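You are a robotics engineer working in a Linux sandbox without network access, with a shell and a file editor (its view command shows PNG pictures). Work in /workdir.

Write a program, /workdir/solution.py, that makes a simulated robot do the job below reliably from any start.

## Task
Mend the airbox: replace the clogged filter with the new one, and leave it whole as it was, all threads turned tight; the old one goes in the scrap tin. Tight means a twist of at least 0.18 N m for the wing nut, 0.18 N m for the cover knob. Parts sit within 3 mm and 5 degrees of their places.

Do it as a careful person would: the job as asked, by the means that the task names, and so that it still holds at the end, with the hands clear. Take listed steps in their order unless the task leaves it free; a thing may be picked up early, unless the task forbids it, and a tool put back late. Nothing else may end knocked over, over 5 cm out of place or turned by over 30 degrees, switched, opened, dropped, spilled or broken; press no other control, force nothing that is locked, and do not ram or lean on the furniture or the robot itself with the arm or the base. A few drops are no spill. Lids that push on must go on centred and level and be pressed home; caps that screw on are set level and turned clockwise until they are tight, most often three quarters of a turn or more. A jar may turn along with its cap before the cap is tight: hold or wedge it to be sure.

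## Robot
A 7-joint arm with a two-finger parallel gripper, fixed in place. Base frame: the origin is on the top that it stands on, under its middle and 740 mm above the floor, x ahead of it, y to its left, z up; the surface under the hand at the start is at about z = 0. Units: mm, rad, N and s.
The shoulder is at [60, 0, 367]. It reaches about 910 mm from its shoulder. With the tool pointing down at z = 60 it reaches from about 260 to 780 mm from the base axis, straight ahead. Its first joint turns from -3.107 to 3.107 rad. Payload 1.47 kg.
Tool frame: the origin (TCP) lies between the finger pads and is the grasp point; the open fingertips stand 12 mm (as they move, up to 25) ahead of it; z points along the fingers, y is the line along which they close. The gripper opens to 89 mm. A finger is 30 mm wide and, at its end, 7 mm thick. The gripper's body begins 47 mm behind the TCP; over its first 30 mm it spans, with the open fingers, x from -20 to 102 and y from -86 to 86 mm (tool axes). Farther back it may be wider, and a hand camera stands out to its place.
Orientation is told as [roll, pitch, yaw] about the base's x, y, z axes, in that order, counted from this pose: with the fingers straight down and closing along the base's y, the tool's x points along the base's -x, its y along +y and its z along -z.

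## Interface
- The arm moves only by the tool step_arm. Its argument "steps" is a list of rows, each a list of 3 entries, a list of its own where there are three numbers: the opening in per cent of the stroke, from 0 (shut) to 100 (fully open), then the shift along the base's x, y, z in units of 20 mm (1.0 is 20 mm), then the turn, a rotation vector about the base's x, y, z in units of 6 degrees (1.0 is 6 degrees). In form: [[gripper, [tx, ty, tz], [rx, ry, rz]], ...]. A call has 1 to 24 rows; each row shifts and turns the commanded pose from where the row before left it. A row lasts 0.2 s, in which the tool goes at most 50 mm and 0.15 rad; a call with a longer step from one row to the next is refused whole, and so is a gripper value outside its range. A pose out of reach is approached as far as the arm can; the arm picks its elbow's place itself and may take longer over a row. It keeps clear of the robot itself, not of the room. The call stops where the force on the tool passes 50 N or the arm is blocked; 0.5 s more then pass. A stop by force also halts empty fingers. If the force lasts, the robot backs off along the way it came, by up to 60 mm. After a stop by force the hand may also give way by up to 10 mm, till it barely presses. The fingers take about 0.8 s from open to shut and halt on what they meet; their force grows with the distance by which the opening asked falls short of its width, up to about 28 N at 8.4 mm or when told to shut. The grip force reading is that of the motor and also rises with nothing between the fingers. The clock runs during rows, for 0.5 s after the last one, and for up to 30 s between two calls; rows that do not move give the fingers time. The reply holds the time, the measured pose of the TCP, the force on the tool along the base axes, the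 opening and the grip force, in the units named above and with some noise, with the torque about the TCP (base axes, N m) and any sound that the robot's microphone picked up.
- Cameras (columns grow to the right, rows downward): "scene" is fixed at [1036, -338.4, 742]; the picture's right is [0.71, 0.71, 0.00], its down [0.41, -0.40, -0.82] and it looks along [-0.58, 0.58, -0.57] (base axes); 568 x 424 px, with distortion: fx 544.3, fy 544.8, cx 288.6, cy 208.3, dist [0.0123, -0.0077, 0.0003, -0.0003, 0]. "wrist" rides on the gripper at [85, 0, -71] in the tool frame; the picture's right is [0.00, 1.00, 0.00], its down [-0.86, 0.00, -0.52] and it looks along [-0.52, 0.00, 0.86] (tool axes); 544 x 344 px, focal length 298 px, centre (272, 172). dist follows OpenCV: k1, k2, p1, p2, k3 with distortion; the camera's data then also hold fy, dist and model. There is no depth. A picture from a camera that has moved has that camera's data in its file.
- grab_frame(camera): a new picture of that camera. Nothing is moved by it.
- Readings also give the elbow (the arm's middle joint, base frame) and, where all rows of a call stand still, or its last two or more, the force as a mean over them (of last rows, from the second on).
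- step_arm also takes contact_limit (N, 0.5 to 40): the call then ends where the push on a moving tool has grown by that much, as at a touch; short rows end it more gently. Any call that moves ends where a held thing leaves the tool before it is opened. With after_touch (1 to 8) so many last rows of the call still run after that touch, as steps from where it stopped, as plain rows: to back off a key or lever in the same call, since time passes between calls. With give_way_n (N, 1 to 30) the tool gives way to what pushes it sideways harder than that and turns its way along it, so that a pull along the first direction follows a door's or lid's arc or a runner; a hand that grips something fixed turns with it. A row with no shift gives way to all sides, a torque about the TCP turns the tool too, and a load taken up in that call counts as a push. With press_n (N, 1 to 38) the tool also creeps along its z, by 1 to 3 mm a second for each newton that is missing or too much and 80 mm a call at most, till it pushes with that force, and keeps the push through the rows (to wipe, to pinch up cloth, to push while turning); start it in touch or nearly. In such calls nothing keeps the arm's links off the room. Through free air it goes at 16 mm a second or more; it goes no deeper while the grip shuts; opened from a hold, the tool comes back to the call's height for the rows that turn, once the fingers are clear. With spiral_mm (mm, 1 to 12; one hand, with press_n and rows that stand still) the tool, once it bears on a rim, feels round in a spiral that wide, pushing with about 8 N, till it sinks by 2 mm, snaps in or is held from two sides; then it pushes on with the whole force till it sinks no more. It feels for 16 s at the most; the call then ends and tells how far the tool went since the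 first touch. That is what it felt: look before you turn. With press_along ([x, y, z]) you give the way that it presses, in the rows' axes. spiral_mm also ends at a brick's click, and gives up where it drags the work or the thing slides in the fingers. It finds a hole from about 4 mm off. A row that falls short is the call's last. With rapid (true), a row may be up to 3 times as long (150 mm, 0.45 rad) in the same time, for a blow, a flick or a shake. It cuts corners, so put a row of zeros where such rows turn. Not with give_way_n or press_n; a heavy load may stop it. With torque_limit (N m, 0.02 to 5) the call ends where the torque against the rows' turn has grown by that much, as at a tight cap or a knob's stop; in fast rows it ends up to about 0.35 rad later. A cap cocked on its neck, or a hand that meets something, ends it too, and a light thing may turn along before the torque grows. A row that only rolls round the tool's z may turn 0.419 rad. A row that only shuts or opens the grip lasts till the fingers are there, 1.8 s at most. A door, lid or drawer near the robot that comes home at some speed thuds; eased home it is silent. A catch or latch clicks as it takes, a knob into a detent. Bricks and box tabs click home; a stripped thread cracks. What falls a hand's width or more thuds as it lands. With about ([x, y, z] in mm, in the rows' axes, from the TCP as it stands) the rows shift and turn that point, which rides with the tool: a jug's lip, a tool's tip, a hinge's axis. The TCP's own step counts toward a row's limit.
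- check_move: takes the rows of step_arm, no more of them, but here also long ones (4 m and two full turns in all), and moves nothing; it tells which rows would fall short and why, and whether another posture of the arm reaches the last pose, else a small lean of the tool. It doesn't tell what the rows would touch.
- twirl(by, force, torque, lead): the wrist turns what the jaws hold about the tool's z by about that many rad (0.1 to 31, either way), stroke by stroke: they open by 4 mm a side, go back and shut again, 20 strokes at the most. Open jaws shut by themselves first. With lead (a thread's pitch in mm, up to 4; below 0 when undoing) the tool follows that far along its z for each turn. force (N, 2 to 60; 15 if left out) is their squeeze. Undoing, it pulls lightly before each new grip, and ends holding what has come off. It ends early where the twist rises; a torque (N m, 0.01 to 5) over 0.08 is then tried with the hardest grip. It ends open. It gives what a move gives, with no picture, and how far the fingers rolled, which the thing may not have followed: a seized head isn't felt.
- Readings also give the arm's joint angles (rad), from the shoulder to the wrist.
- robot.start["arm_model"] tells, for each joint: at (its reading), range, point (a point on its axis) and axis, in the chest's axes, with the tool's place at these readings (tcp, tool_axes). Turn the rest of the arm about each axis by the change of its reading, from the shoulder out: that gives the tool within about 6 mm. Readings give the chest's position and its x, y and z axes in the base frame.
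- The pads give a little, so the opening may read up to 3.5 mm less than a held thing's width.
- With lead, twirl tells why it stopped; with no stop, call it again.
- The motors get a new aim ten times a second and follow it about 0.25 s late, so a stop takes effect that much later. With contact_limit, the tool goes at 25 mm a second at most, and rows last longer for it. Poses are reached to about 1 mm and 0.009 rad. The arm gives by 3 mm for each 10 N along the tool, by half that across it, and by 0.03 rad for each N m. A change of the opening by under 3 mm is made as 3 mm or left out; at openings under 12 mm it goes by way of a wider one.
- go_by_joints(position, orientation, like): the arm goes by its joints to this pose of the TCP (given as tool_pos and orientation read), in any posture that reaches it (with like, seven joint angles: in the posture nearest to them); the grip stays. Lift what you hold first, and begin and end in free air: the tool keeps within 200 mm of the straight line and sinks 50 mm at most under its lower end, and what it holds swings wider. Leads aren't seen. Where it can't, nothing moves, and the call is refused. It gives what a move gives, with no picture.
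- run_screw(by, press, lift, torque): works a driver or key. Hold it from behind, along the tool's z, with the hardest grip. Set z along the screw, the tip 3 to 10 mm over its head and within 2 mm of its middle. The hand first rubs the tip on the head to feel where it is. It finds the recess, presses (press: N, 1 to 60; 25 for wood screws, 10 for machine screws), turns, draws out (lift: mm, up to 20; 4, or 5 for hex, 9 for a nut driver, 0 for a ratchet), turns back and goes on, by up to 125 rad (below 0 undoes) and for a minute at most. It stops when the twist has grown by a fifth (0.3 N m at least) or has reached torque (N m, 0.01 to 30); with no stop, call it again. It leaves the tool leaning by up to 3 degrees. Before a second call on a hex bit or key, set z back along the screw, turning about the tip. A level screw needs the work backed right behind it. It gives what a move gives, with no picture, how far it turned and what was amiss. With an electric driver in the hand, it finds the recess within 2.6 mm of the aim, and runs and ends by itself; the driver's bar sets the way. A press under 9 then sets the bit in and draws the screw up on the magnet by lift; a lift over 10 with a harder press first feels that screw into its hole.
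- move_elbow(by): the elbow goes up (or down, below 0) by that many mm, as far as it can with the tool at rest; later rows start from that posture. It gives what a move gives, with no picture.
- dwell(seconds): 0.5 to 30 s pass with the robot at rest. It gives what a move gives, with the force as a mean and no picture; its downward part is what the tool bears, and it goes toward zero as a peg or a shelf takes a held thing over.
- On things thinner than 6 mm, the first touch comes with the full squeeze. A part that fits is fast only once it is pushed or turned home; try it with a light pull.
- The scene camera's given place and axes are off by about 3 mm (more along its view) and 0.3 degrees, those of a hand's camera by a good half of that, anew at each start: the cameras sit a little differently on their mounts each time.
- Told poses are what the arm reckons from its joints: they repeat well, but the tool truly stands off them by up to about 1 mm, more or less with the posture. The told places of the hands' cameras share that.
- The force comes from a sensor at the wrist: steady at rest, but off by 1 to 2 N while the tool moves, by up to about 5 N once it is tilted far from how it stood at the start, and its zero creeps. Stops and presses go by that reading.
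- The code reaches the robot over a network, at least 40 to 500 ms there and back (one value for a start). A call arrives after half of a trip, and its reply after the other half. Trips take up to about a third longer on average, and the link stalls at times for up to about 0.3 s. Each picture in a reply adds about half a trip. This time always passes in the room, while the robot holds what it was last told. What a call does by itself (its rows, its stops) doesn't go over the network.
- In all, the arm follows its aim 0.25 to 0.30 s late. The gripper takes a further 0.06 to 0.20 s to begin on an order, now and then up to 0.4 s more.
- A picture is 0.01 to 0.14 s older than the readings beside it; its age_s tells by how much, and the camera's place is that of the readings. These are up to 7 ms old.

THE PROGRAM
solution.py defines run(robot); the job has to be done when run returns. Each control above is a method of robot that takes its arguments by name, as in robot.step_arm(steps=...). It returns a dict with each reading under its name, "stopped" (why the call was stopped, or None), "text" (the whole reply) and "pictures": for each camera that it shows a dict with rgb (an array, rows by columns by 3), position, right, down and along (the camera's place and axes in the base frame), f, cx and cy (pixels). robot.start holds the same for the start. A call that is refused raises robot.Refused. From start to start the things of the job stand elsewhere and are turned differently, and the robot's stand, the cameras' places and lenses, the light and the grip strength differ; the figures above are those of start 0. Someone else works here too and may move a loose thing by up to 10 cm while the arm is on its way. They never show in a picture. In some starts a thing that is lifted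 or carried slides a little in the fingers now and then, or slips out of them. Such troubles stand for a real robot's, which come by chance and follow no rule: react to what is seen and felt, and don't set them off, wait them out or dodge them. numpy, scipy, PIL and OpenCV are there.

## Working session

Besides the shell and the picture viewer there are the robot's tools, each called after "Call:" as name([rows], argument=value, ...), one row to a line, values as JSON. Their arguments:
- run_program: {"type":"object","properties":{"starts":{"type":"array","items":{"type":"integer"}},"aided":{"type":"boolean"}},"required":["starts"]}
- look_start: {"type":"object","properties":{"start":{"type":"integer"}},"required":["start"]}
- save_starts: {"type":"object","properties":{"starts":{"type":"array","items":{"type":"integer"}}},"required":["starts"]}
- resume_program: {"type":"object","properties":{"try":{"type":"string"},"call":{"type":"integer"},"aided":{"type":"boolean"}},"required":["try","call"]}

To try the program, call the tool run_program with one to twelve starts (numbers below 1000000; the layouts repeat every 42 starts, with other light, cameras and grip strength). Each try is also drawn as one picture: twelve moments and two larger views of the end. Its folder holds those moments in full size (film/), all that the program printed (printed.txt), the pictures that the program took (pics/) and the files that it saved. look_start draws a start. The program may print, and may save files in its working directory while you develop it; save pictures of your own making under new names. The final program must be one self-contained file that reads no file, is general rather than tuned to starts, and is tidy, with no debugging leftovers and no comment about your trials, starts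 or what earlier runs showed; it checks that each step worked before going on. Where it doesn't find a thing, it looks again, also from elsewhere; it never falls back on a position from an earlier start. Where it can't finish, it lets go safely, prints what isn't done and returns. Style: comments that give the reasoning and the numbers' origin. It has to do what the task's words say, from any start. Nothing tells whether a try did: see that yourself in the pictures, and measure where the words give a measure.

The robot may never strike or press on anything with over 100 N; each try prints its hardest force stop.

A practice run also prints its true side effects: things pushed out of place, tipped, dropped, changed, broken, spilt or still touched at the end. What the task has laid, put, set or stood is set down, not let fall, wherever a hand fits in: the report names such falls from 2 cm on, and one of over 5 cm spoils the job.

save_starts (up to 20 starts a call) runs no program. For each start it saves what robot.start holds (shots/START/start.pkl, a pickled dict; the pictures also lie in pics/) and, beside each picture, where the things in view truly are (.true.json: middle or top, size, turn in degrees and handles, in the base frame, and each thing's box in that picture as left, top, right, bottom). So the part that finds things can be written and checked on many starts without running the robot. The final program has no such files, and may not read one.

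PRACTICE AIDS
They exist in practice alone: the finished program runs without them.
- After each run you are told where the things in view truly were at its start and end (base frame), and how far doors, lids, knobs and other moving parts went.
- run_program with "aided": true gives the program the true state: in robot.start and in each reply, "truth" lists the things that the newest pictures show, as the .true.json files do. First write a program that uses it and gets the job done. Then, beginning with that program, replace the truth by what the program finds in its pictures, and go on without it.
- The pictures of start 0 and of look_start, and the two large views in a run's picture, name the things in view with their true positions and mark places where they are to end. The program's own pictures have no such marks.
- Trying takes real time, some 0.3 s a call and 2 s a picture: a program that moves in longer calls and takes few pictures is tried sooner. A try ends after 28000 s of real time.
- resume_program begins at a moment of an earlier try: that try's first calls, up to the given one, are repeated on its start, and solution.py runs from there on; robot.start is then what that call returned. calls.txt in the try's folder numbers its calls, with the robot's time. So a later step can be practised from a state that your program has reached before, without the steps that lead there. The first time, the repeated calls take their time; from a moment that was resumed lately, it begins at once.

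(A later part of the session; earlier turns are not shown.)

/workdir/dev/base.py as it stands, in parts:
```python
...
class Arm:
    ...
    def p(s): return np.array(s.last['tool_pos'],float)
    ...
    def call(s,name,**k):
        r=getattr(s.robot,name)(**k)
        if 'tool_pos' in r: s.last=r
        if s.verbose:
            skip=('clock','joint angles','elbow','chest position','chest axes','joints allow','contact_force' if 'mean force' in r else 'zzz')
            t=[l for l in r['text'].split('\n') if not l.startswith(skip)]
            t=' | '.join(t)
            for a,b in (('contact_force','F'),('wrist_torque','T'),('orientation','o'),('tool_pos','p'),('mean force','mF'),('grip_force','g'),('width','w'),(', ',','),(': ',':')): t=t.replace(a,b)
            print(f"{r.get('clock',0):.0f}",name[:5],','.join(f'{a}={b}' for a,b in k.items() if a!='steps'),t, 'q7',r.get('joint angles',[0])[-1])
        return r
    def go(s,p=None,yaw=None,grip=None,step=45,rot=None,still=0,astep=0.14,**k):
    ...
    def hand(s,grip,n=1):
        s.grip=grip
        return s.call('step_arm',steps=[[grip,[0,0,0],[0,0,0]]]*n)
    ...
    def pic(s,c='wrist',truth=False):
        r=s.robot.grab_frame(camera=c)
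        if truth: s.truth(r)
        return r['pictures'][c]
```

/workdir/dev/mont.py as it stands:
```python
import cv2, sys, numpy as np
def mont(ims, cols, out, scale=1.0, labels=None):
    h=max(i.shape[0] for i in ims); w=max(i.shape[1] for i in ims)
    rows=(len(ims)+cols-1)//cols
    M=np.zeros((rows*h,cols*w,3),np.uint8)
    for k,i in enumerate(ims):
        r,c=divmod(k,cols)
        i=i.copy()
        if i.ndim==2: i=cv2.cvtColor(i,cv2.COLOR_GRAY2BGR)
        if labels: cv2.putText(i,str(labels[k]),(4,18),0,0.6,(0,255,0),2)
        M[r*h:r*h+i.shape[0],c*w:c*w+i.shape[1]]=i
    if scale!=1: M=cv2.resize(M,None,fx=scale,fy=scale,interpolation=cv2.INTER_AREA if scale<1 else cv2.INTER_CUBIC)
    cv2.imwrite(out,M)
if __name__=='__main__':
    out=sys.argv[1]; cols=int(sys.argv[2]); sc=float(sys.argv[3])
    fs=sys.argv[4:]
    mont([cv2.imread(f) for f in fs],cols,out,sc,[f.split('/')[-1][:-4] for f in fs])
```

Call:
resume_program(try="004_start0", call=11, aided=true)

```text
start 0: the program ran to its end; ended at 232 s after 34 calls; force stops 0; side effects: none; picture: runs/005_start0/film.png
truly, at the start (base frame, mm): new filter middle [274.0, 178.0, 23.0], turned -163.0 degrees; airbox cover middle [480.0, 240.0, 117.0], turned 0.0 degrees; cover knob middle [480.0, 240.0, 178.0], turned 0.0 degrees; air scrap top [676.0, 208.0, 4.0], turned -16.0 degrees
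truly, at the end (base frame, mm): new filter middle [274.0, 178.0, 23.0], turned -163.0 degrees; filter lid middle [480.0, 240.0, 117.0], turned 0.0 degrees; stud seal middle [480.0, 240.0, 146.0], turned 0.0 degrees; airbox cover middle [431.0, 19.0, 51.0], turned 0.0 degrees; wing nut middle [480.0, 240.0, 138.0], turned 0.0 degrees; cover knob middle [559.0, 20.0, 10.0], turned -7.0 degrees; clogged filter middle [480.0, 240.0, 89.0], turned 0.0 degrees; air scrap top [676.0, 208.0, 4.0], turned -16.0 degrees; scrap tin middle [676.0, 208.0, 14.0], turned -16.0 degrees; leaflet middle [686.0, 446.0, 133.0], turned -5.0 degrees; rocker arm middle [780.0, 48.0, 7.0], turned -12.0 degrees
02.2] | o:[0.003,0.002,-0.003] | F:[0.0,0.1,-1.3] | T:[-0.02,-0.01,0.0] | w:40.0 | g:28.1 q7 -2.471
212 dwell seconds=0.5 p:[479.7,240.5,202.5] | o:[0.003,0.004,-0.003] | mF:[0.03,0.14,-1.38] | T:[-0.01,-0.01,0.0] | w:40.0 | g:28.5 q7 -2.471
214 step_  p:[479.9,240.3,332.7] | o:[0.0,0.0,-0.004] | F:[0.3,0.1,-1.2] | T:[-0.04,-0.01,-0.01] | w:40.0 | g:28.2 q7 -2.59
   T new filter [274.0, 178.0, 23.0] [116.0, 116.0, 46.0] -163.0 0 [0.0, 46.0]
   T airbox cover [481.0, 240.0, 268.0] [140.0, 140.0, 103.0] 0.0 0 [217.0, 320.0]
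   T cover knob [559.0, 20.0, 10.0] [34.0, 34.0, 19.0] -7.0 0 [0.0, 19.0]
216 step_  p:[429.8,20.3,332.2] | o:[-0.003,-0.002,-0.004] | F:[-0.1,0.2,-1.3] | T:[-0.02,-0.02,0.0] | w:40.0 | g:28.3 q7 -3.054
219 step_  p:[429.4,20.1,130.2] | o:[0.005,0.0,0.002] | F:[0.0,0.0,-1.1] | T:[0.0,-0.01,0.0] | w:40.0 | g:27.9 q7 -2.386
221 step_ contact_limit=5 p:[430.1,19.4,117.0] | o:[0.003,0.0,0.002] | F:[0.0,0.1,-1.2] | T:[-0.01,-0.01,0.0] | w:40.0 | g:27.9 | stopped in row 1:the force on the tool changed by as much as was asked; the commanded pose now lies on the row's line,as far along as the tool got q7 -2.358
222 step_  p:[430.2,19.4,117.1] | o:[0.003,0.0,0.002] | mF:[0.01,0.11,-0.18] | T:[-0.01,-0.03,0.0] | w:62.3 | g:0.1 q7 -2.358
224 step_  p:[429.8,20.6,280.4] | o:[0.0,-0.004,0.0] | F:[0.2,0.0,0.3] | T:[0.0,0.01,0.0] | w:62.3 | g:0.1 q7 -2.51
226 step_  p:[480.8,240.2,279.5] | o:[-0.007,0.005,0.0] | F:[0.6,-0.1,0.1] | T:[0.02,0.05,-0.01] | w:88.7 | g:0.1 q7 -2.279
   T new filter [274.0, 178.0, 23.0] [116.0, 116.0, 46.0] -163.0 0 [0.0, 46.0]
   T filter lid [480.0, 240.0, 117.0] [120.0, 120.0, 23.0] 0.0 0 [105.0, 128.0]
   T stud seal [480.0, 240.0, 146.0] [15.0, 15.0, 12.0] 0.0 0 [140.0, 152.0]
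   T airbox cover [431.0, 19.0, 51.0] [140.0, 140.0, 103.0] 0.0 0 [0.0, 103.0]
   T wing nut [480.0, 240.0, 138.0] [40.0, 17.0, 19.0] 0.0 0 [128.0, 147.0]
   T cover knob [559.0, 20.0, 10.0] [34.0, 34.0, 19.0] -7.0 0 [0.0, 19.0]
   T clogged filter [480.0, 240.0, 89.0] [116.0, 116.0, 46.0] 0.0 0 [66.0, 112.0]
   T rocker arm [780.0, 48.0, 7.0] [18.0, 66.0, 15.0] -12.0 0 [0.0, 15.0]
227 step_  p:[479.4,240.4,209.5] | o:[0.002,-0.002,0.0] | F:[0.1,0.0,0.3] | T:[0.0,0.0,-0.01] | w:88.7 | g:0.1 q7 -2.192
228 step_  p:[430.3,239.3,210.7] | o:[0.002,-0.005,0.0] | F:[-0.1,0.3,0.1] | T:[-0.04,-0.02,-0.01] | w:88.7 | g:0.0 q7 -2.183
232 step_  p:[479.3,240.7,209.1] | o:[-0.002,0.005,-1.569] | F:[-0.1,-0.2,-0.1] | T:[0.01,-0.03,0.0] | w:88.7 | g:0.1 q7 -0.77
```

```bash
cd /workdir; head -20 runs/005_start0/printed.txt | cut -c1-170; ls runs/005_start0/pics/*.png | tr '\n' ' '; cat runs/005_start0/calls.txt | tail -8| tr '\n' ';'; python3 dev/mont.py /tmp/a.png 2 1.5 $(ls runs/005_start0/pics/*wrist.png | tail -4)
```

```text
194 step_  p:[559.4,20.1,249.2] | o:[-0.004,0.003,-0.005] | F:[-0.3,0.1,-0.3] | T:[-0.02,-0.03,-0.01] | w:34.1 | g:28.0 q7 -3.033
195 step_  p:[560.8,20.3,40.2] | o:[0.003,0.0,0.003] | F:[-0.1,0.1,0.1] | T:[-0.02,-0.04,0.0] | w:34.1 | g:27.6 q7 -2.854
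197 step_ contact_limit=4 p:[559.4,20.3,26.7] | o:[0.002,0.001,0.003] | F:[-0.2,0.0,0.7] | T:[-0.01,0.0,0.0] | w:34.1 | g:27.9 | stopped in row 1:the force on the tool ch
198 step_  p:[559.4,20.3,26.6] | o:[0.002,0.001,0.003] | mF:[0.0,0.02,0.22] | T:[0.0,0.0,0.0] | w:48.7 | g:0.1 q7 -2.843
199 step_  p:[560.3,19.4,80.4] | o:[0.002,0.001,0.003] | F:[-0.1,0.0,0.1] | T:[0.0,-0.03,0.0] | w:48.7 | g:0.1 q7 -2.88
   T new filter [274.0, 178.0, 23.0] [116.0, 116.0, 46.0] -163.0 0 [0.0, 46.0]
   T airbox cover [480.0, 240.0, 117.0] [140.0, 140.0, 103.0] 0.0 0 [66.0, 169.0]
   T cover knob [559.0, 20.0, 10.0] [34.0, 34.0, 19.0] -7.0 0 [0.0, 19.0]
201 step_  p:[559.8,20.4,250.3] | o:[0.002,-0.005,-0.005] | F:[-0.3,0.2,0.2] | T:[-0.02,-0.05,0.0] | w:48.7 | g:0.0 q7 -3.018
203 step_  p:[480.4,240.1,249.0] | o:[-0.004,0.002,-0.002] | F:[-0.1,-0.1,0.0] | T:[0.01,-0.04,0.0] | w:61.7 | g:0.0 q7 -2.524
204 step_  p:[479.2,240.4,200.1] | o:[0.002,0.002,0.005] | F:[-0.3,0.0,0.1] | T:[0.0,-0.04,0.0] | w:61.7 | g:0.1 q7 -2.475
207 step_ contact_limit=4 p:[480.4,239.5,177.6] | o:[0.002,0.002,0.005] | F:[-0.5,-0.4,1.3] | T:[-0.06,0.0,-0.03] | w:62.0 | g:0.4 | stopped in row 1:the force on the too
208 step_  p:[479.6,240.8,182.6] | o:[0.002,0.002,-0.003] | F:[0.0,0.0,0.0] | T:[0.0,-0.01,0.0] | w:61.7 | g:0.1 q7 -2.44
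209 step_  p:[479.6,240.8,182.7] | o:[-0.003,-0.004,-0.002] | mF:[0.06,0.02,0.21] | T:[-0.04,-0.03,0.0] | w:40.0 | g:28.1 q7 -2.431
210 step_ contact_limit=15 p:[479.9,240.5,202.2] | o:[0.003,0.002,-0.003] | F:[0.0,0.1,-1.3] | T:[-0.02,-0.01,0.0] | w:40.0 | g:28.1 q7 -2.471
212 dwell seconds=0.5 p:[479.7,240.5,202.5] | o:[0.003,0.004,-0.003] | mF:[0.03,0.14,-1.38] | T:[-0.01,-0.01,0.0] | w:40.0 | g:28.5 q7 -2.471
214 step_  p:[479.9,240.3,332.7] | o:[0.0,0.0,-0.004] | F:[0.3,0.1,-1.2] | T:[-0.04,-0.01,-0.01] | w:40.0 | g:28.2 q7 -2.59
   T new filter [274.0, 178.0, 23.0] [116.0, 116.0, 46.0] -163.0 0 [0.0, 46.0]
   T airbox cover [481.0, 240.0, 268.0] [140.0, 140.0, 103.0] 0.0 0 [217.0, 320.0]
   T cover knob [559.0, 20.0, 10.0] [34.0, 34.0, 19.0] -7.0 0 [0.0, 19.0]
runs/005_start0/pics/023_wrist.png runs/005_start0/pics/026_wrist.png runs/005_start0/pics/028_wrist.png runs/005_start0/pics/032_wrist.png runs/005_start0/pics/037_wrist.png runs/005_start0/pics/038_scene.png runs/005_start0/pics/046_wrist.png runs/005_start0/pics/047_scene.png runs/005_start0/pics/049_wrist.png runs/005_start0/pics/051_wrist.png runs/005_start0/pics/053_wrist.png 38 225.8 s grab_frame;39 226.0 s grab_frame;40 227.2 s step_arm;41 227.4 s grab_frame;42 228.5 s step_arm;43 228.6 s grab_frame;44 231.8 s step_arm;45 231.9 s grab_frame;
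```

View /tmp/a.png

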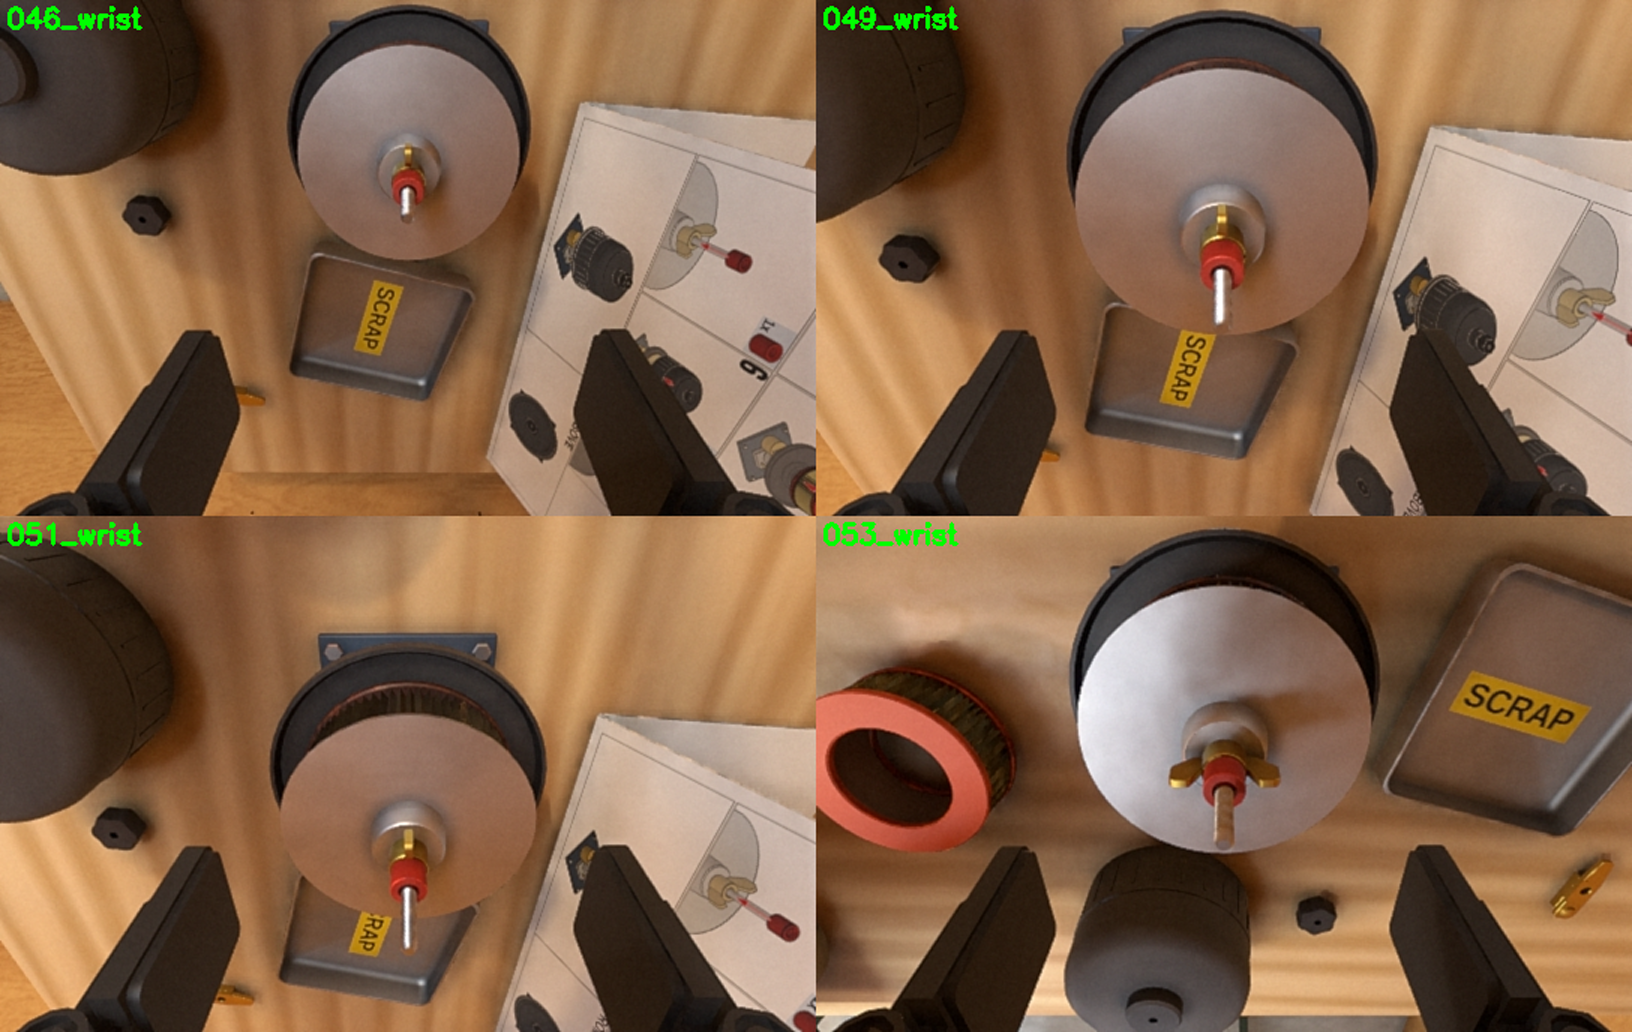

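```bash
cd /workdir; sed -i "s|t=t.replace(a,b)|t=t.replace(a,b)\n            t=t.replace(\"the force on the tool changed by as much as was asked; the commanded pose now lies on the row's line,as far along as the tool got\",'TOUCH')|" dev/base.py; cat > solution.py <<'E'
import sys,time,os; sys.path.insert(0,'/workdir/dev')
from base import *
def run(robot):
    a=Arm(robot,100)
    a.go([480,240,215],0,grip=0)
    a.hand(0)
    a.go([480,240,190],0,contact_limit=3)
    a.go([480,240,215],0); a.hand(40)
    a.go([480,240,167],0,contact_limit=4)
    a.hand(0); a.pic()
    for i in range(4):
        a.go(a.p+[0,0,3],contact_limit=20)
    a.go([480,240,230],0,step=10); a.pic(truth=True)
    a.go([560,80,230],0)
    a.go([560,80,50],0)
    a.go([560,80,20],0,contact_limit=3)
    a.hand(40)
    a.go([560,80,70],0); a.pic()
    a.go([560,80,230],0)
    a.go([480,240,230],0); a.pic()
    a.go([480,240,156],0,contact_limit=4); a.pic()
    a.hand(0); a.pic(truth=True)
    for i in range(5):
        r=a.call('twirl',by=-31,force=30,lead=-1.0)
        if r['grip_force']>5: break
    a.pic(truth=True)
E
```

```text
(no output)
```

Call:
resume_program(try="005_start0", call=44, aided=true)

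```text
start 0: the program ran to its end; ended at 548 s after 32 calls; force stops 0; side effects: none; picture: runs/006_start0/film.png
truly, at the start (base frame, mm): new filter middle [274.0, 178.0, 23.0], turned -163.0 degrees; airbox cover middle [480.0, 240.0, 117.0], turned 0.0 degrees; cover knob middle [480.0, 240.0, 178.0], turned 0.0 degrees; air scrap top [676.0, 208.0, 4.0], turned -16.0 degrees
truly, at the end (base frame, mm): new filter middle [274.0, 178.0, 23.0], turned -163.0 degrees; filter lid middle [480.0, 240.0, 117.0], turned 0.0 degrees; stud seal middle [560.0, 80.0, 6.0], turned 0.0 degrees; airbox cover middle [431.0, 20.0, 51.0], turned 0.0 degrees; wing nut middle [480.0, 240.0, 140.0], turned -127.0 degrees; cover knob middle [560.0, 20.0, 10.0], turned 0.0 degrees; clogged filter middle [480.0, 240.0, 89.0], turned 0.0 degrees; air scrap top [676.0, 208.0, 4.0], turned -16.0 degrees; scrap tin middle [676.0, 208.0, 14.0], turned -16.0 degrees; leaflet middle [686.0, 446.0, 133.0], turned -5.0 degrees
:36.0 | g:0.1 q7 -2.318
258 step_  p:[560.1,80.7,229.6] | o:[0.002,-0.003,0.003] | F:[0.4,0.1,0.2] | T:[-0.02,0.02,-0.01] | w:36.0 | g:0.0 q7 -2.503
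259 step_  p:[480.2,239.9,229.3] | o:[-0.007,0.005,0.0] | F:[-0.3,-0.1,-0.4] | T:[0.0,-0.05,0.01] | w:36.0 | g:0.0 q7 -2.161
263 step_ contact_limit=4 p:[480.1,239.5,155.9] | o:[0.001,0.0,0.002] | F:[0.0,0.2,0.3] | T:[-0.03,-0.02,0.01] | w:36.0 | g:0.0 q7 -2.068
265 step_  p:[480.1,240.0,156.0] | o:[0.003,0.0,0.002] | mF:[0.16,1.05,0.26] | T:[0.01,-0.04,0.01] | w:16.7 | g:28.0 q7 -2.068
   T new filter [274.0, 178.0, 23.0] [116.0, 116.0, 46.0] -163.0 0 [0.0, 46.0]
   T filter lid [480.0, 240.0, 117.0] [120.0, 120.0, 23.0] 0.0 0 [105.0, 128.0]
   T stud seal [560.0, 80.0, 6.0] [15.0, 15.0, 12.0] 0.0 0 [0.0, 12.0]
   T airbox cover [431.0, 20.0, 51.0] [140.0, 140.0, 103.0] 0.0 0 [0.0, 103.0]
   T wing nut [480.0, 240.0, 138.0] [40.0, 17.0, 19.0] 0.0 0 [128.0, 147.0]
   T cover knob [560.0, 20.0, 10.0] [34.0, 34.0, 19.0] 0.0 0 [0.0, 19.0]
   T clogged filter [480.0, 240.0, 89.0] [116.0, 116.0, 46.0] 0.0 0 [66.0, 112.0]
   T rocker arm [780.0, 48.0, 7.0] [18.0, 66.0, 15.0] -12.0 0 [0.0, 15.0]
341 twirl by=-31,force=30,lead=-1.0 p:[480.1,240.0,159.1] | o:[0.002,0.003,0.852] | mF:[-0.13,0.16,0.17] | T:[-0.01,-0.03,-0.01] | w:45.6 | g:0.1 | fingers rolled:-13.456 | strokes:6 q7 -2.707
413 twirl by=-31,force=30,lead=-1.0 p:[480.7,240.8,161.8] | o:[-0.005,0.005,0.862] | mF:[-0.16,0.21,0.07] | T:[-0.03,-0.04,-0.01] | w:25.7 | g:0.1 | fingers rolled:-15.708 | strokes:6 q7 -2.709
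485 twirl by=-31,force=30,lead=-1.0 p:[479.8,240.0,164.2] | o:[-0.01,-0.005,0.871] | mF:[-0.16,-0.17,1.96] | T:[-0.04,-0.01,0.0] | w:25.1 | g:0.0 | fingers rolled:-15.708 | strokes:6 q7 -2.712
548 twirl by=-31,force=30,lead=-1.0 p:[480.6,241.1,168.0] | o:[0.01,-0.007,-2.257] | mF:[1.07,1.28,0.72] | T:[0.04,-0.05,0.01] | w:5.6 | g:27.9 | fingers rolled:-9.425 | strokes:4 | stopped:the grip shut on nothing q7 0.227
   T new filter [274.0, 178.0, 23.0] [116.0, 116.0, 46.0] -163.0 0 [0.0, 46.0]
   T filter lid [480.0, 240.0, 117.0] [120.0, 120.0, 23.0] 0.0 0 [105.0, 128.0]
   T stud seal [560.0, 80.0, 6.0] [15.0, 15.0, 12.0] 0.0 0 [0.0, 12.0]
   T airbox cover [431.0, 20.0, 51.0] [140.0, 140.0, 103.0] 0.0 0 [0.0, 103.0]
   T wing nut [480.0, 240.0, 140.0] [40.0, 17.0, 19.0] -127.0 0 [130.0, 149.0]
   T cover knob [560.0, 20.0, 10.0] [34.0, 34.0, 19.0] 0.0 0 [0.0, 19.0]
   T clogged filter [480.0, 240.0, 89.0] [116.0, 116.0, 46.0] 0.0 0 [66.0, 112.0]
```

```bash
cd /workdir; d=$(ls -d runs/* | tail -1); grep -v "^   T [nacr]" $d/printed.txt | cut -c1-170 | head -24;  python3 dev/mont.py /tmp/a.png 3 1.0 $(ls $d/pics/*wrist.png | tail -6); tail -3 $d/calls.txt
```

```text
235 step_  p:[480.2,240.8,215.5] | o:[0.003,-0.002,0.002] | F:[0.0,0.1,0.2] | T:[-0.02,-0.02,0.0] | w:0.0 | g:22.8 q7 -2.155
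236 step_  p:[480.0,240.7,215.3] | o:[0.003,-0.002,0.0] | mF:[0.07,0.15,0.16] | T:[-0.03,-0.01,0.0] | w:0.0 | g:23.4 q7 -2.152
237 step_ contact_limit=3 p:[479.7,240.9,204.5] | o:[0.003,-0.002,0.0] | F:[0.1,0.0,1.1] | T:[-0.01,0.0,0.01] | w:0.0 | g:22.7 | stopped in row 1:TOUCH q7 -2.135
238 step_  p:[479.8,239.8,214.8] | o:[-0.001,0.002,0.002] | F:[-0.1,0.1,0.2] | T:[0.0,-0.02,-0.01] | w:0.0 | g:23.0 q7 -2.15
240 step_  p:[479.9,239.6,214.5] | o:[-0.001,0.003,0.002] | mF:[0.06,0.12,0.07] | T:[0.0,0.01,0.0] | w:36.0 | g:0.1 q7 -2.15
242 step_ contact_limit=4 p:[479.6,240.0,167.3] | o:[-0.003,0.003,0.002] | F:[0.1,0.1,0.1] | T:[-0.02,0.0,0.0] | w:36.0 | g:0.1 q7 -2.08
244 step_  p:[479.7,240.0,167.6] | o:[0.004,-0.003,0.002] | mF:[0.17,0.21,0.24] | T:[-0.03,0.0,0.0] | w:14.9 | g:28.0 q7 -2.079
245 step_ contact_limit=20 p:[480.2,239.8,170.8] | o:[-0.002,0.004,0.002] | F:[-0.5,0.9,0.2] | T:[0.02,0.02,0.0] | w:14.9 | g:28.0 q7 -2.098
245 step_ contact_limit=20 p:[480.0,239.4,172.9] | o:[-0.002,0.004,0.002] | F:[-0.2,0.3,-0.3] | T:[-0.05,-0.03,0.0] | w:14.9 | g:28.6 q7 -2.1
246 step_ contact_limit=20 p:[480.1,239.9,176.8] | o:[-0.002,-0.011,0.002] | F:[0.0,0.8,0.3] | T:[-0.01,0.02,0.0] | w:14.9 | g:27.9 q7 -2.096
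247 step_ contact_limit=20 p:[479.9,239.7,179.4] | o:[-0.002,0.003,0.002] | F:[0.1,0.1,0.1] | T:[-0.02,0.01,0.0] | w:14.9 | g:27.8 q7 -2.108
249 step_  p:[480.2,240.7,229.9] | o:[-0.002,0.003,0.0] | F:[0.3,0.1,0.0] | T:[-0.01,0.02,0.0] | w:14.9 | g:28.0 q7 -2.162
   T filter lid [480.0, 240.0, 117.0] [120.0, 120.0, 23.0] 0.0 0 [105.0, 128.0]
   T stud seal [480.0, 240.0, 208.0] [15.0, 15.0, 12.0] 0.0 0 [202.0, 214.0]
   T wing nut [480.0, 240.0, 138.0] [40.0, 17.0, 19.0] 0.0 0 [128.0, 147.0]
251 step_  p:[560.0,79.1,229.8] | o:[0.005,-0.004,-0.005] | F:[0.0,0.4,0.2] | T:[-0.06,0.0,0.01] | w:14.9 | g:27.7 q7 -2.505
252 step_  p:[560.4,80.8,50.0] | o:[0.002,0.004,0.004] | F:[0.1,0.2,0.0] | T:[-0.04,0.0,0.0] | w:14.9 | g:27.8 q7 -2.314
254 step_ contact_limit=3 p:[560.0,79.8,27.8] | o:[-0.003,0.0,-0.005] | F:[-0.2,-0.2,0.9] | T:[-0.04,0.01,0.0] | w:14.9 | g:28.2 | stopped in row 1:TOUCH q7 -2.272
255 step_  p:[559.9,79.9,27.7] | o:[-0.003,0.0,-0.005] | mF:[0.1,0.18,0.22] | T:[-0.05,0.02,0.0] | w:36.0 | g:0.0 q7 -2.272
256 step_  p:[559.7,79.4,70.3] | o:[0.002,-0.005,0.003] | F:[0.0,0.0,0.2] | T:[0.0,-0.01,0.01] | w:36.0 | g:0.1 q7 -2.318
258 step_  p:[560.1,80.7,229.6] | o:[0.002,-0.003,0.003] | F:[0.4,0.1,0.2] | T:[-0.02,0.02,-0.01] | w:36.0 | g:0.0 q7 -2.503
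259 step_  p:[480.2,239.9,229.3] | o:[-0.007,0.005,0.0] | F:[-0.3,-0.1,-0.4] | T:[0.0,-0.05,0.01] | w:36.0 | g:0.0 q7 -2.161
263 step_ contact_limit=4 p:[480.1,239.5,155.9] | o:[0.001,0.0,0.002] | F:[0.0,0.2,0.3] | T:[-0.03,-0.02,0.01] | w:36.0 | g:0.0 q7 -2.068
265 step_  p:[480.1,240.0,156.0] | o:[0.003,0.0,0.002] | mF:[0.16,1.05,0.26] | T:[0.01,-0.04,0.01] | w:16.7 | g:28.0 q7 -2.068
74 485.1 s twirl
75 548.0 s twirl
76 548.2 s grab_frame
```

View /tmp/a.png

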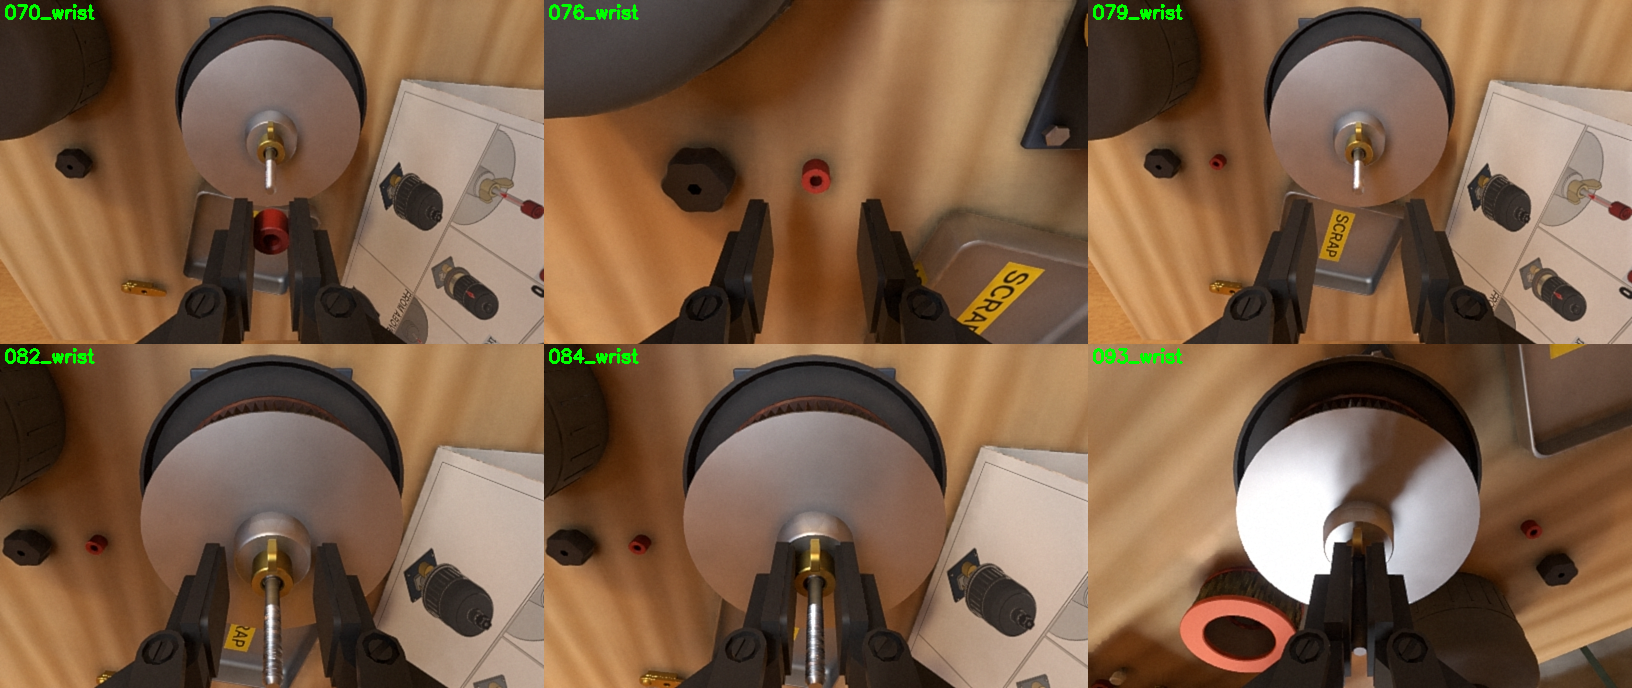

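```bash
cd /workdir; cat > solution.py <<'E'
import sys,time,os; sys.path.insert(0,'/workdir/dev')
from base import *
def run(robot):
    a=Arm(robot,0)
    z=156; t=time.time()
    for i in range(16):
        a.verbose=False
        a.hand(60); a.go([480,240,z],-1.57,astep=.14); a.go([480,240,z],-3.14,astep=.14)
        a.hand(0); w=a.last['width']
        r=a.call('step_arm',steps=[[0,[0,0,0],[0,0,3.75]]]*8)
        T=r['wrist_torque']; F=r['contact_force']
        a.verbose=True
        z0=a.p[2]
        r=a.call('step_arm',steps=[[0,[0,0,0.125],[0,0,0]]]+[[0,[0,0,0],[0,0,0]]]*2)
        print(i,w,T,F,z0,time.time()-t)
        z+=0.5
        if r['mean force'][2]>-2: 
            r=a.go(a.p+[0,0,6],contact_limit=5)
            if not r['stopped']: break
        if i%4==0:
            for x in robot.grab_frame(camera='wrist')['truth']:
                if x['name']=='wing nut': print(x)
    a.pic(truth=True)
E
```

```text
(no output)
```

Call:
resume_program(try="006_start0", call=70, aided=true)

```text
start 0: the program ran to its end; ended at 435 s after 84 calls; force stops 0; side effects: air nut is still touched; picture: runs/007_start0/film.png
truly, at the start (base frame, mm): new filter middle [274.0, 178.0, 23.0], turned -163.0 degrees; airbox cover middle [480.0, 240.0, 117.0], turned 0.0 degrees; cover knob middle [480.0, 240.0, 178.0], turned 0.0 degrees; air scrap top [676.0, 208.0, 4.0], turned -16.0 degrees
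truly, at the end (base frame, mm): new filter middle [274.0, 178.0, 23.0], turned -163.0 degrees; filter lid middle [480.0, 240.0, 117.0], turned 0.0 degrees; stud seal middle [560.0, 80.0, 6.0], turned 0.0 degrees; airbox cover middle [431.0, 20.0, 51.0], turned 0.0 degrees; wing nut middle [481.0, 239.0, 153.0], turned 164.0 degrees; cover knob middle [560.0, 20.0, 10.0], turned 0.0 degrees; clogged filter middle [480.0, 240.0, 89.0], turned 0.0 degrees; air scrap top [676.0, 208.0, 4.0], turned -16.0 degrees; scrap tin middle [676.0, 208.0, 14.0], turned -16.0 degrees; leaflet middle [686.0, 446.0, 133.0], turned -5.0 degrees; rocker arm middle [780.0, 48.0, 7.0], turned -12.0 degrees
0, -2.4, 1.2] 159.9 61.735639810562134
356 step_  p:[480.2,239.9,159.3] | o:[0.0,-0.002,0.003] | mF:[0.66,1.46,-1.91] | T:[-0.01,-0.04,0.01] | w:16.4 | g:27.8 q7 -1.894
6 16.4 [0.0, 0.02, -0.01] [-0.9, 0.3, 2.9] 159.3 71.55243015289307
357 step_ contact_limit=5 p:[480.2,239.9,159.3] | o:[0.0,-0.002,0.002] | F:[-0.4,0.1,-0.3] | T:[-0.01,-0.04,0.0] | w:16.4 | g:28.2 | stopped in row 1:TOUCH q7 -1.892
369 step_  p:[479.7,239.8,160.2] | o:[0.004,0.004,0.005] | mF:[-0.11,3.99,-3.39] | T:[-0.01,-0.03,-0.04] | w:16.4 | g:27.8 q7 -1.895
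7 16.4 [-0.01, 0.01, -0.03] [-2.2, 1.5, 2.7] 160.2 81.79076647758484
382 step_  p:[481.0,239.9,160.3] | o:[0.002,-0.002,0.009] | mF:[6.27,4.77,-6.03] | T:[0.0,-0.2,-0.03] | w:16.4 | g:28.1 q7 -1.894
8 16.4 [0.0, -0.14, -0.04] [4.3, 2.6, 0.1] 160.2 91.78328061103821
{'name': 'wing nut', 'centre': [480.0, 240.0, 143.0], 'size': [40.0, 17.0, 19.0], 'yaw': 163.0, 'tilt': 0, 'foot_top_z': [134.0, 153.0]}
395 step_  p:[480.4,240.2,160.0] | o:[-0.002,0.0,-0.004] | mF:[1.1,1.89,-4.87] | T:[0.0,-0.04,0.0] | w:16.4 | g:28.2 q7 -1.881
9 16.4 [-0.02, -0.01, -0.04] [-0.7, 0.9, 0.2] 160.0 100.85010290145874
408 step_  p:[479.7,240.1,161.9] | o:[0.003,0.004,0.002] | mF:[0.57,4.33,-3.51] | T:[0.02,-0.08,-0.02] | w:16.4 | g:28.6 q7 -1.887
10 16.4 [0.0, -0.03, -0.01] [-1.7, 1.5, 2.8] 161.8 109.96277379989624
421 step_  p:[479.8,240.1,161.7] | o:[0.001,-0.005,-0.002] | mF:[0.86,2.42,-4.87] | T:[-0.02,-0.02,0.01] | w:16.4 | g:27.4 q7 -1.874
11 16.4 [-0.03, 0.03, 0.0] [-0.9, 1.2, -0.1] 161.7 119.41654849052429
434 step_  p:[479.9,239.9,163.5] | o:[0.004,0.006,0.0] | mF:[-0.23,0.35,-0.36] | T:[-0.09,-0.01,-0.01] | w:16.4 | g:28.1 q7 -1.881
12 16.4 [0.0, 0.01, -0.01] [-0.2, 0.7, -0.2] 161.4 127.85007333755493
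435 step_ contact_limit=5 p:[480.3,239.3,169.6] | o:[-0.005,-0.002,-0.002] | F:[0.1,0.3,-0.2] | T:[-0.03,0.0,-0.02] | w:16.4 | g:28.1 q7 -1.88
   T new filter [274.0, 178.0, 23.0] [116.0, 116.0, 46.0] -163.0 0 [0.0, 46.0]
   T filter lid [480.0, 240.0, 117.0] [120.0, 120.0, 23.0] 0.0 0 [105.0, 128.0]
   T stud seal [560.0, 80.0, 6.0] [15.0, 15.0, 12.0] 0.0 0 [0.0, 12.0]
   T airbox cover [431.0, 20.0, 51.0] [140.0, 140.0, 103.0] 0.0 0 [0.0, 103.0]
   T wing nut [481.0, 239.0, 153.0] [40.0, 17.0, 19.0] 164.0 0 [143.0, 163.0]
   T cover knob [560.0, 20.0, 10.0] [34.0, 34.0, 19.0] 0.0 0 [0.0, 19.0]
   T clogged filter [480.0, 240.0, 89.0] [116.0, 116.0, 46.0] 0.0 0 [66.0, 112.0]
   T rocker arm [780.0, 48.0, 7.0] [18.0, 66.0, 15.0] -12.0 0 [0.0, 15.0]
```

```bash
cd /workdir; tail -2 runs/007_start0/calls.txt; cat > solution.py <<'E'
import sys,time,os; sys.path.insert(0,'/workdir/dev')
from base import *
def run(robot):
    a=Arm(robot,0)
    a.go([480,240,230],0,step=10); a.pic()
    a.go([620,60,230],0)
    a.go([620,60,50],0)
    a.go([620,60,20],0,contact_limit=3)
    a.hand(50)
    a.go([620,60,70],0); a.pic(truth=True)
    a.go([620,60,230],0)
    a.go([480,240,230],-1.57); a.pic()
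    a.verbose=False
    def show(tag): print(tag,a.last['tool_pos'],a.last['orientation'],a.last['joint angles'])
    show('a')
    for i in range(4):
        a.hand(50); show('zero')
    for i in range(2):
        a.call('dwell',seconds=0.5); show('dwell')
    for i in range(8):
        a.call('step_arm',steps=[[50,[0.01,0,0],[0,0,0]]]); show('+.2x')
    for i in range(4):
        a.call('step_arm',steps=[[50,[0,0,-0.25],[0,0,0]]]+[[50,[0,0,0],[0,0,0]]]*3); show('-5z')
    a.verbose=True
    a.go([480,240,200],-1.57,grip=60)
    a.go([480,240,125],-1.57,contact_limit=4); a.pic()
    a.go(a.p+[0,0,5],-1.57)
    a.hand(0); a.pic()
    a.go(a.p+[0,0,20],contact_limit=10); a.call('dwell',seconds=0.5)
    a.go([480,240,250],-1.57,step=10); a.pic(truth=True);a.pic('scene')
    a.go([300,-20,250],-1.57)
    a.go([300,-20,70],-1.57)
    a.go([300,-20,20],-1.57,contact_limit=3)
    a.hand(60)
    a.go([300,-20,100],-1.57); a.pic(truth=True)
    a.go([300,-20,250],-1.57)
    a.go([480,240,250],-1.57); a.pic()
    a.go([480,200,210],-1.57); a.pic()
E
```

```text
153 434.9 s step_arm
154 435.0 s grab_frame
```

Call:
resume_program(try="007_start0", call=153, aided=true)

```text
start 0: the program ran to its end; ended at 496 s after 51 calls; force stops 0; side effects: none; picture: runs/008_start0/film.png
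truly, at the start (base frame, mm): new filter middle [274.0, 178.0, 23.0], turned -163.0 degrees; airbox cover middle [480.0, 240.0, 117.0], turned 0.0 degrees; cover knob middle [480.0, 240.0, 178.0], turned 0.0 degrees; air scrap top [676.0, 208.0, 4.0], turned -16.0 degrees
truly, at the end (base frame, mm): new filter middle [274.0, 178.0, 23.0], turned -163.0 degrees; filter lid middle [300.0, -20.0, 12.0], turned 0.0 degrees; stud seal middle [560.0, 80.0, 6.0], turned 0.0 degrees; airbox cover middle [431.0, 20.0, 51.0], turned 0.0 degrees; wing nut middle [621.0, 60.0, 10.0], turned 164.0 degrees; cover knob middle [560.0, 20.0, 10.0], turned 0.0 degrees; clogged filter middle [480.0, 240.0, 89.0], turned 0.0 degrees; air scrap top [676.0, 208.0, 4.0], turned -16.0 degrees; scrap tin middle [676.0, 208.0, 14.0], turned -16.0 degrees; leaflet middle [686.0, 446.0, 133.0], turned -5.0 degrees; rocker arm middle [780.0, 48.0, 7.0], turned -12.0 degrees
0.0,0.02,0.0] | w:34.1 | g:27.1 q7 -0.421
479 dwell seconds=0.5 p:[479.7,239.8,161.2] | o:[-0.005,0.002,-1.571] | mF:[0.15,0.14,-1.02] | T:[-0.02,0.02,0.0] | w:34.1 | g:27.2 q7 -0.421
481 step_  p:[479.7,239.9,250.6] | o:[-0.005,0.002,-1.571] | F:[0.1,0.1,-0.9] | T:[-0.01,0.01,-0.01] | w:34.1 | g:27.2 q7 -0.508
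   T new filter [274.0, 178.0, 23.0] [116.0, 116.0, 46.0] -163.0 0 [0.0, 46.0]
   T filter lid [480.0, 240.0, 225.0] [120.0, 120.0, 23.0] 0.0 0 [213.0, 238.0]
   T stud seal [560.0, 80.0, 6.0] [15.0, 15.0, 12.0] 0.0 0 [0.0, 12.0]
   T airbox cover [431.0, 20.0, 51.0] [140.0, 140.0, 103.0] 0.0 0 [0.0, 103.0]
   T wing nut [621.0, 60.0, 10.0] [40.0, 17.0, 19.0] 164.0 0 [0.0, 19.0]
   T cover knob [560.0, 20.0, 10.0] [34.0, 34.0, 19.0] 0.0 0 [0.0, 19.0]
   T clogged filter [480.0, 240.0, 89.0] [116.0, 116.0, 46.0] 0.0 0 [66.0, 112.0]
   T rocker arm [780.0, 48.0, 7.0] [18.0, 66.0, 15.0] -12.0 0 [0.0, 15.0]
484 step_  p:[299.5,-20.0,249.7] | o:[0.007,-0.001,-1.571] | F:[-0.1,0.3,-1.1] | T:[-0.05,-0.01,-0.01] | w:34.1 | g:27.2 q7 -0.86
486 step_  p:[300.1,-19.8,69.9] | o:[0.0,-0.002,-1.571] | F:[0.1,0.4,-1.0] | T:[-0.05,0.0,0.0] | w:34.1 | g:27.3 q7 -0.654
488 step_ contact_limit=3 p:[300.1,-20.2,35.7] | o:[0.0,-0.002,-1.571] | F:[0.3,0.1,-0.9] | T:[-0.01,0.04,0.0] | w:34.1 | g:27.3 | stopped in row 2:TOUCH q7 -0.592
489 step_  p:[300.2,-20.1,36.0] | o:[0.0,-0.002,-1.571] | mF:[0.16,0.11,-0.21] | T:[0.0,0.03,-0.01] | w:53.3 | g:0.1 q7 -0.592
490 step_  p:[299.5,-19.7,99.8] | o:[0.002,-0.002,-1.571] | F:[0.3,0.1,-0.1] | T:[-0.01,0.03,0.0] | w:53.3 | g:0.2 q7 -0.716
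   T new filter [274.0, 178.0, 23.0] [116.0, 116.0, 46.0] -163.0 0 [0.0, 46.0]
   T filter lid [300.0, -20.0, 12.0] [120.0, 120.0, 23.0] 0.0 0 [0.0, 23.0]
   T stud seal [560.0, 80.0, 6.0] [15.0, 15.0, 12.0] 0.0 0 [0.0, 12.0]
   T airbox cover [431.0, 20.0, 51.0] [140.0, 140.0, 103.0] 0.0 0 [0.0, 103.0]
   T wing nut [621.0, 60.0, 10.0] [40.0, 17.0, 19.0] 164.0 0 [0.0, 19.0]
   T cover knob [560.0, 20.0, 10.0] [34.0, 34.0, 19.0] 0.0 0 [0.0, 19.0]
   T clogged filter [480.0, 240.0, 89.0] [116.0, 116.0, 46.0] 0.0 0 [66.0, 112.0]
492 step_  p:[299.7,-19.9,250.5] | o:[0.002,0.005,-1.562] | F:[0.0,0.0,0.1] | T:[0.01,0.01,-0.01] | w:53.3 | g:0.1 q7 -0.887
494 step_  p:[480.7,239.4,249.7] | o:[-0.01,0.0,-1.574] | F:[0.4,0.0,0.0] | T:[-0.01,0.04,0.01] | w:53.3 | g:0.1 q7 -0.557
495 step_  p:[479.0,200.3,209.5] | o:[0.002,0.004,-1.573] | F:[0.1,0.3,-0.1] | T:[-0.02,0.0,-0.01] | w:53.3 | g:0.0 q7 -0.574
```

```bash
cd /workdir; d=$(ls -d runs/* | tail -1); grep -v "^   T [nacrs]" $d/printed.txt | cut -c1-150 | head -42;  python3 dev/mont.py /tmp/a.png 3 1.0 $(ls $d/pics/*wrist.png | tail -9); tail -1 $d/calls.txt
```

```text
437 step_  p:[480.2,240.1,229.8] | o:[-0.005,-0.002,-0.002] | F:[-0.2,0.2,-0.2] | T:[-0.02,-0.02,-0.01] | w:16.4 | g:28.0 q7 -1.923
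439 step_  p:[619.6,60.7,229.4] | o:[-0.002,0.003,0.004] | F:[-0.2,0.5,-0.3] | T:[-0.06,-0.03,-0.01] | w:16.4 | g:28.2 q7 -2.412
441 step_  p:[620.1,59.9,49.9] | o:[0.003,-0.003,0.003] | F:[-0.1,0.2,-0.4] | T:[-0.03,-0.01,-0.01] | w:16.4 | g:27.7 q7 -2.334
443 step_ contact_limit=3 p:[620.8,59.9,25.8] | o:[0.003,-0.003,0.003] | F:[0.1,0.3,0.7] | T:[-0.03,0.01,-0.01] | w:16.4 | g:27.8 | stopped in row 1:T
444 step_  p:[620.8,59.9,25.7] | o:[0.003,-0.003,0.003] | mF:[0.07,0.28,0.19] | T:[-0.05,-0.01,-0.01] | w:45.0 | g:0.0 q7 -2.328
445 step_  p:[619.3,59.9,70.0] | o:[-0.004,0.001,-0.005] | F:[0.0,0.1,-0.4] | T:[-0.01,0.0,-0.01] | w:45.0 | g:0.0 q7 -2.328
   T filter lid [480.0, 240.0, 117.0] [120.0, 120.0, 23.0] 0.0 0 [105.0, 128.0]
   T wing nut [621.0, 60.0, 10.0] [40.0, 17.0, 19.0] 164.0 0 [0.0, 19.0]
446 step_  p:[620.3,59.9,230.4] | o:[0.004,0.002,0.002] | F:[0.1,0.3,-0.2] | T:[-0.04,0.01,-0.01] | w:45.0 | g:0.0 q7 -2.414
450 step_  p:[480.5,239.8,229.4] | o:[0.002,-0.005,-1.573] | F:[-0.1,0.2,0.1] | T:[-0.04,-0.03,0.0] | w:45.0 | g:0.0 q7 -0.487
a [480.5, 239.8, 229.4] [0.002, -0.005, -1.573] [2.417, -0.7, -1.73, 2.077, -0.801, 1.096, -0.487]
zero [480.5, 239.7, 229.5] [0.001, -0.003, -1.569] [2.416, -0.702, -1.728, 2.077, -0.801, 1.096, -0.49]
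zero [480.5, 239.7, 229.5] [0.001, -0.003, -1.569] [2.416, -0.702, -1.728, 2.077, -0.801, 1.096, -0.49]
zero [480.5, 239.7, 229.5] [0.001, -0.003, -1.569] [2.416, -0.702, -1.728, 2.077, -0.801, 1.096, -0.49]
zero [480.5, 239.7, 229.5] [0.001, -0.003, -1.569] [2.416, -0.702, -1.728, 2.077, -0.801, 1.096, -0.49]
dwell [480.5, 239.7, 229.5] [0.001, -0.003, -1.569] [2.416, -0.702, -1.728, 2.077, -0.801, 1.096, -0.49]
dwell [480.5, 239.7, 229.5] [0.001, -0.003, -1.569] [2.416, -0.702, -1.728, 2.077, -0.801, 1.096, -0.49]
+.2x [480.5, 239.7, 229.5] [0.001, -0.003, -1.569] [2.416, -0.702, -1.728, 2.077, -0.801, 1.096, -0.49]
+.2x [480.5, 239.7, 229.5] [0.001, -0.003, -1.569] [2.416, -0.702, -1.728, 2.077, -0.801, 1.096, -0.49]
+.2x [480.5, 239.7, 229.5] [0.001, -0.003, -1.569] [2.416, -0.702, -1.728, 2.077, -0.801, 1.096, -0.49]
+.2x [480.5, 239.7, 229.5] [0.001, -0.003, -1.569] [2.416, -0.702, -1.728, 2.077, -0.801, 1.096, -0.49]
+.2x [480.5, 239.7, 229.5] [0.001, -0.003, -1.569] [2.416, -0.702, -1.728, 2.077, -0.801, 1.096, -0.49]
+.2x [480.5, 239.7, 229.5] [0.001, -0.003, -1.569] [2.416, -0.702, -1.728, 2.077, -0.801, 1.096, -0.49]
+.2x [481.6, 239.8, 229.8] [0.0, -0.003, -1.569] [2.419, -0.703, -1.731, 2.072, -0.803, 1.098, -0.492]
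+.2x [481.7, 239.7, 229.8] [0.001, -0.003, -1.569] [2.419, -0.703, -1.731, 2.072, -0.803, 1.098, -0.492]
-5z [481.7, 239.8, 225.7] [0.001, -0.003, -1.569] [2.426, -0.707, -1.742, 2.075, -0.81, 1.091, -0.489]
-5z [481.8, 239.6, 220.8] [0.001, -0.003, -1.569] [2.433, -0.712, -1.754, 2.079, -0.819, 1.08, -0.483]
-5z [482.0, 239.6, 215.4] [0.001, -0.003, -1.569] [2.442, -0.717, -1.768, 2.082, -0.829, 1.072, -0.478]
-5z [481.5, 240.0, 209.8] [0.001, -0.003, -1.569] [2.449, -0.723, -1.782, 2.087, -0.838, 1.059, -0.473]
470 step_  p:[480.1,239.7,200.2] | o:[0.002,0.01,-1.569] | F:[0.2,0.2,0.2] | T:[-0.03,0.02,0.0] | w:53.6 | g:0.1 q7 -0.464
473 step_ contact_limit=4 p:[479.8,239.8,136.6] | o:[0.0,-0.003,-1.571] | F:[0.3,-0.2,0.9] | T:[-0.03,0.03,-0.01] | w:53.6 | g:0.3 | stopped in row 2:
474 step_  p:[479.1,240.2,141.5] | o:[0.0,-0.003,-1.571] | F:[0.1,0.1,0.0] | T:[-0.01,0.01,-0.01] | w:53.6 | g:0.1 q7 -0.391
476 step_  p:[479.4,240.2,141.7] | o:[0.002,-0.003,-1.571] | mF:[0.2,0.11,0.13] | T:[-0.04,0.03,-0.01] | w:34.1 | g:27.7 q7 -0.391
478 step_ contact_limit=10 p:[479.6,239.8,161.4] | o:[-0.005,0.002,-1.571] | F:[0.2,0.0,-1.0] | T:[0.0,0.02,0.0] | w:34.1 | g:27.1 q7 -0.421
479 dwell seconds=0.5 p:[479.7,239.8,161.2] | o:[-0.005,0.002,-1.571] | mF:[0.15,0.14,-1.02] | T:[-0.02,0.02,0.0] | w:34.1 | g:27.2 q7 -0.421
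481 step_  p:[479.7,239.9,250.6] | o:[-0.005,0.002,-1.571] | F:[0.1,0.1,-0.9] | T:[-0.01,0.01,-0.01] | w:34.1 | g:27.2 q7 -0.508
   T filter lid [480.0, 240.0, 225.0] [120.0, 120.0, 23.0] 0.0 0 [213.0, 238.0]
   T wing nut [621.0, 60.0, 10.0] [40.0, 17.0, 19.0] 164.0 0 [0.0, 19.0]
484 step_  p:[299.5,-20.0,249.7] | o:[0.007,-0.001,-1.571] | F:[-0.1,0.3,-1.1] | T:[-0.05,-0.01,-0.01] | w:34.1 | g:27.2 q7 -0.86
486 step_  p:[300.1,-19.8,69.9] | o:[0.0,-0.002,-1.571] | F:[0.1,0.4,-1.0] | T:[-0.05,0.0,0.0] | w:34.1 | g:27.3 q7 -0.654
488 step_ contact_limit=3 p:[300.1,-20.2,35.7] | o:[0.0,-0.002,-1.571] | F:[0.3,0.1,-0.9] | T:[-0.01,0.04,0.0] | w:34.1 | g:27.3 | stopped in row 2:TO
489 step_  p:[300.2,-20.1,36.0] | o:[0.0,-0.002,-1.571] | mF:[0.16,0.11,-0.21] | T:[0.0,0.03,-0.01] | w:53.3 | g:0.1 q7 -0.592
204 495.5 s grab_frame
```

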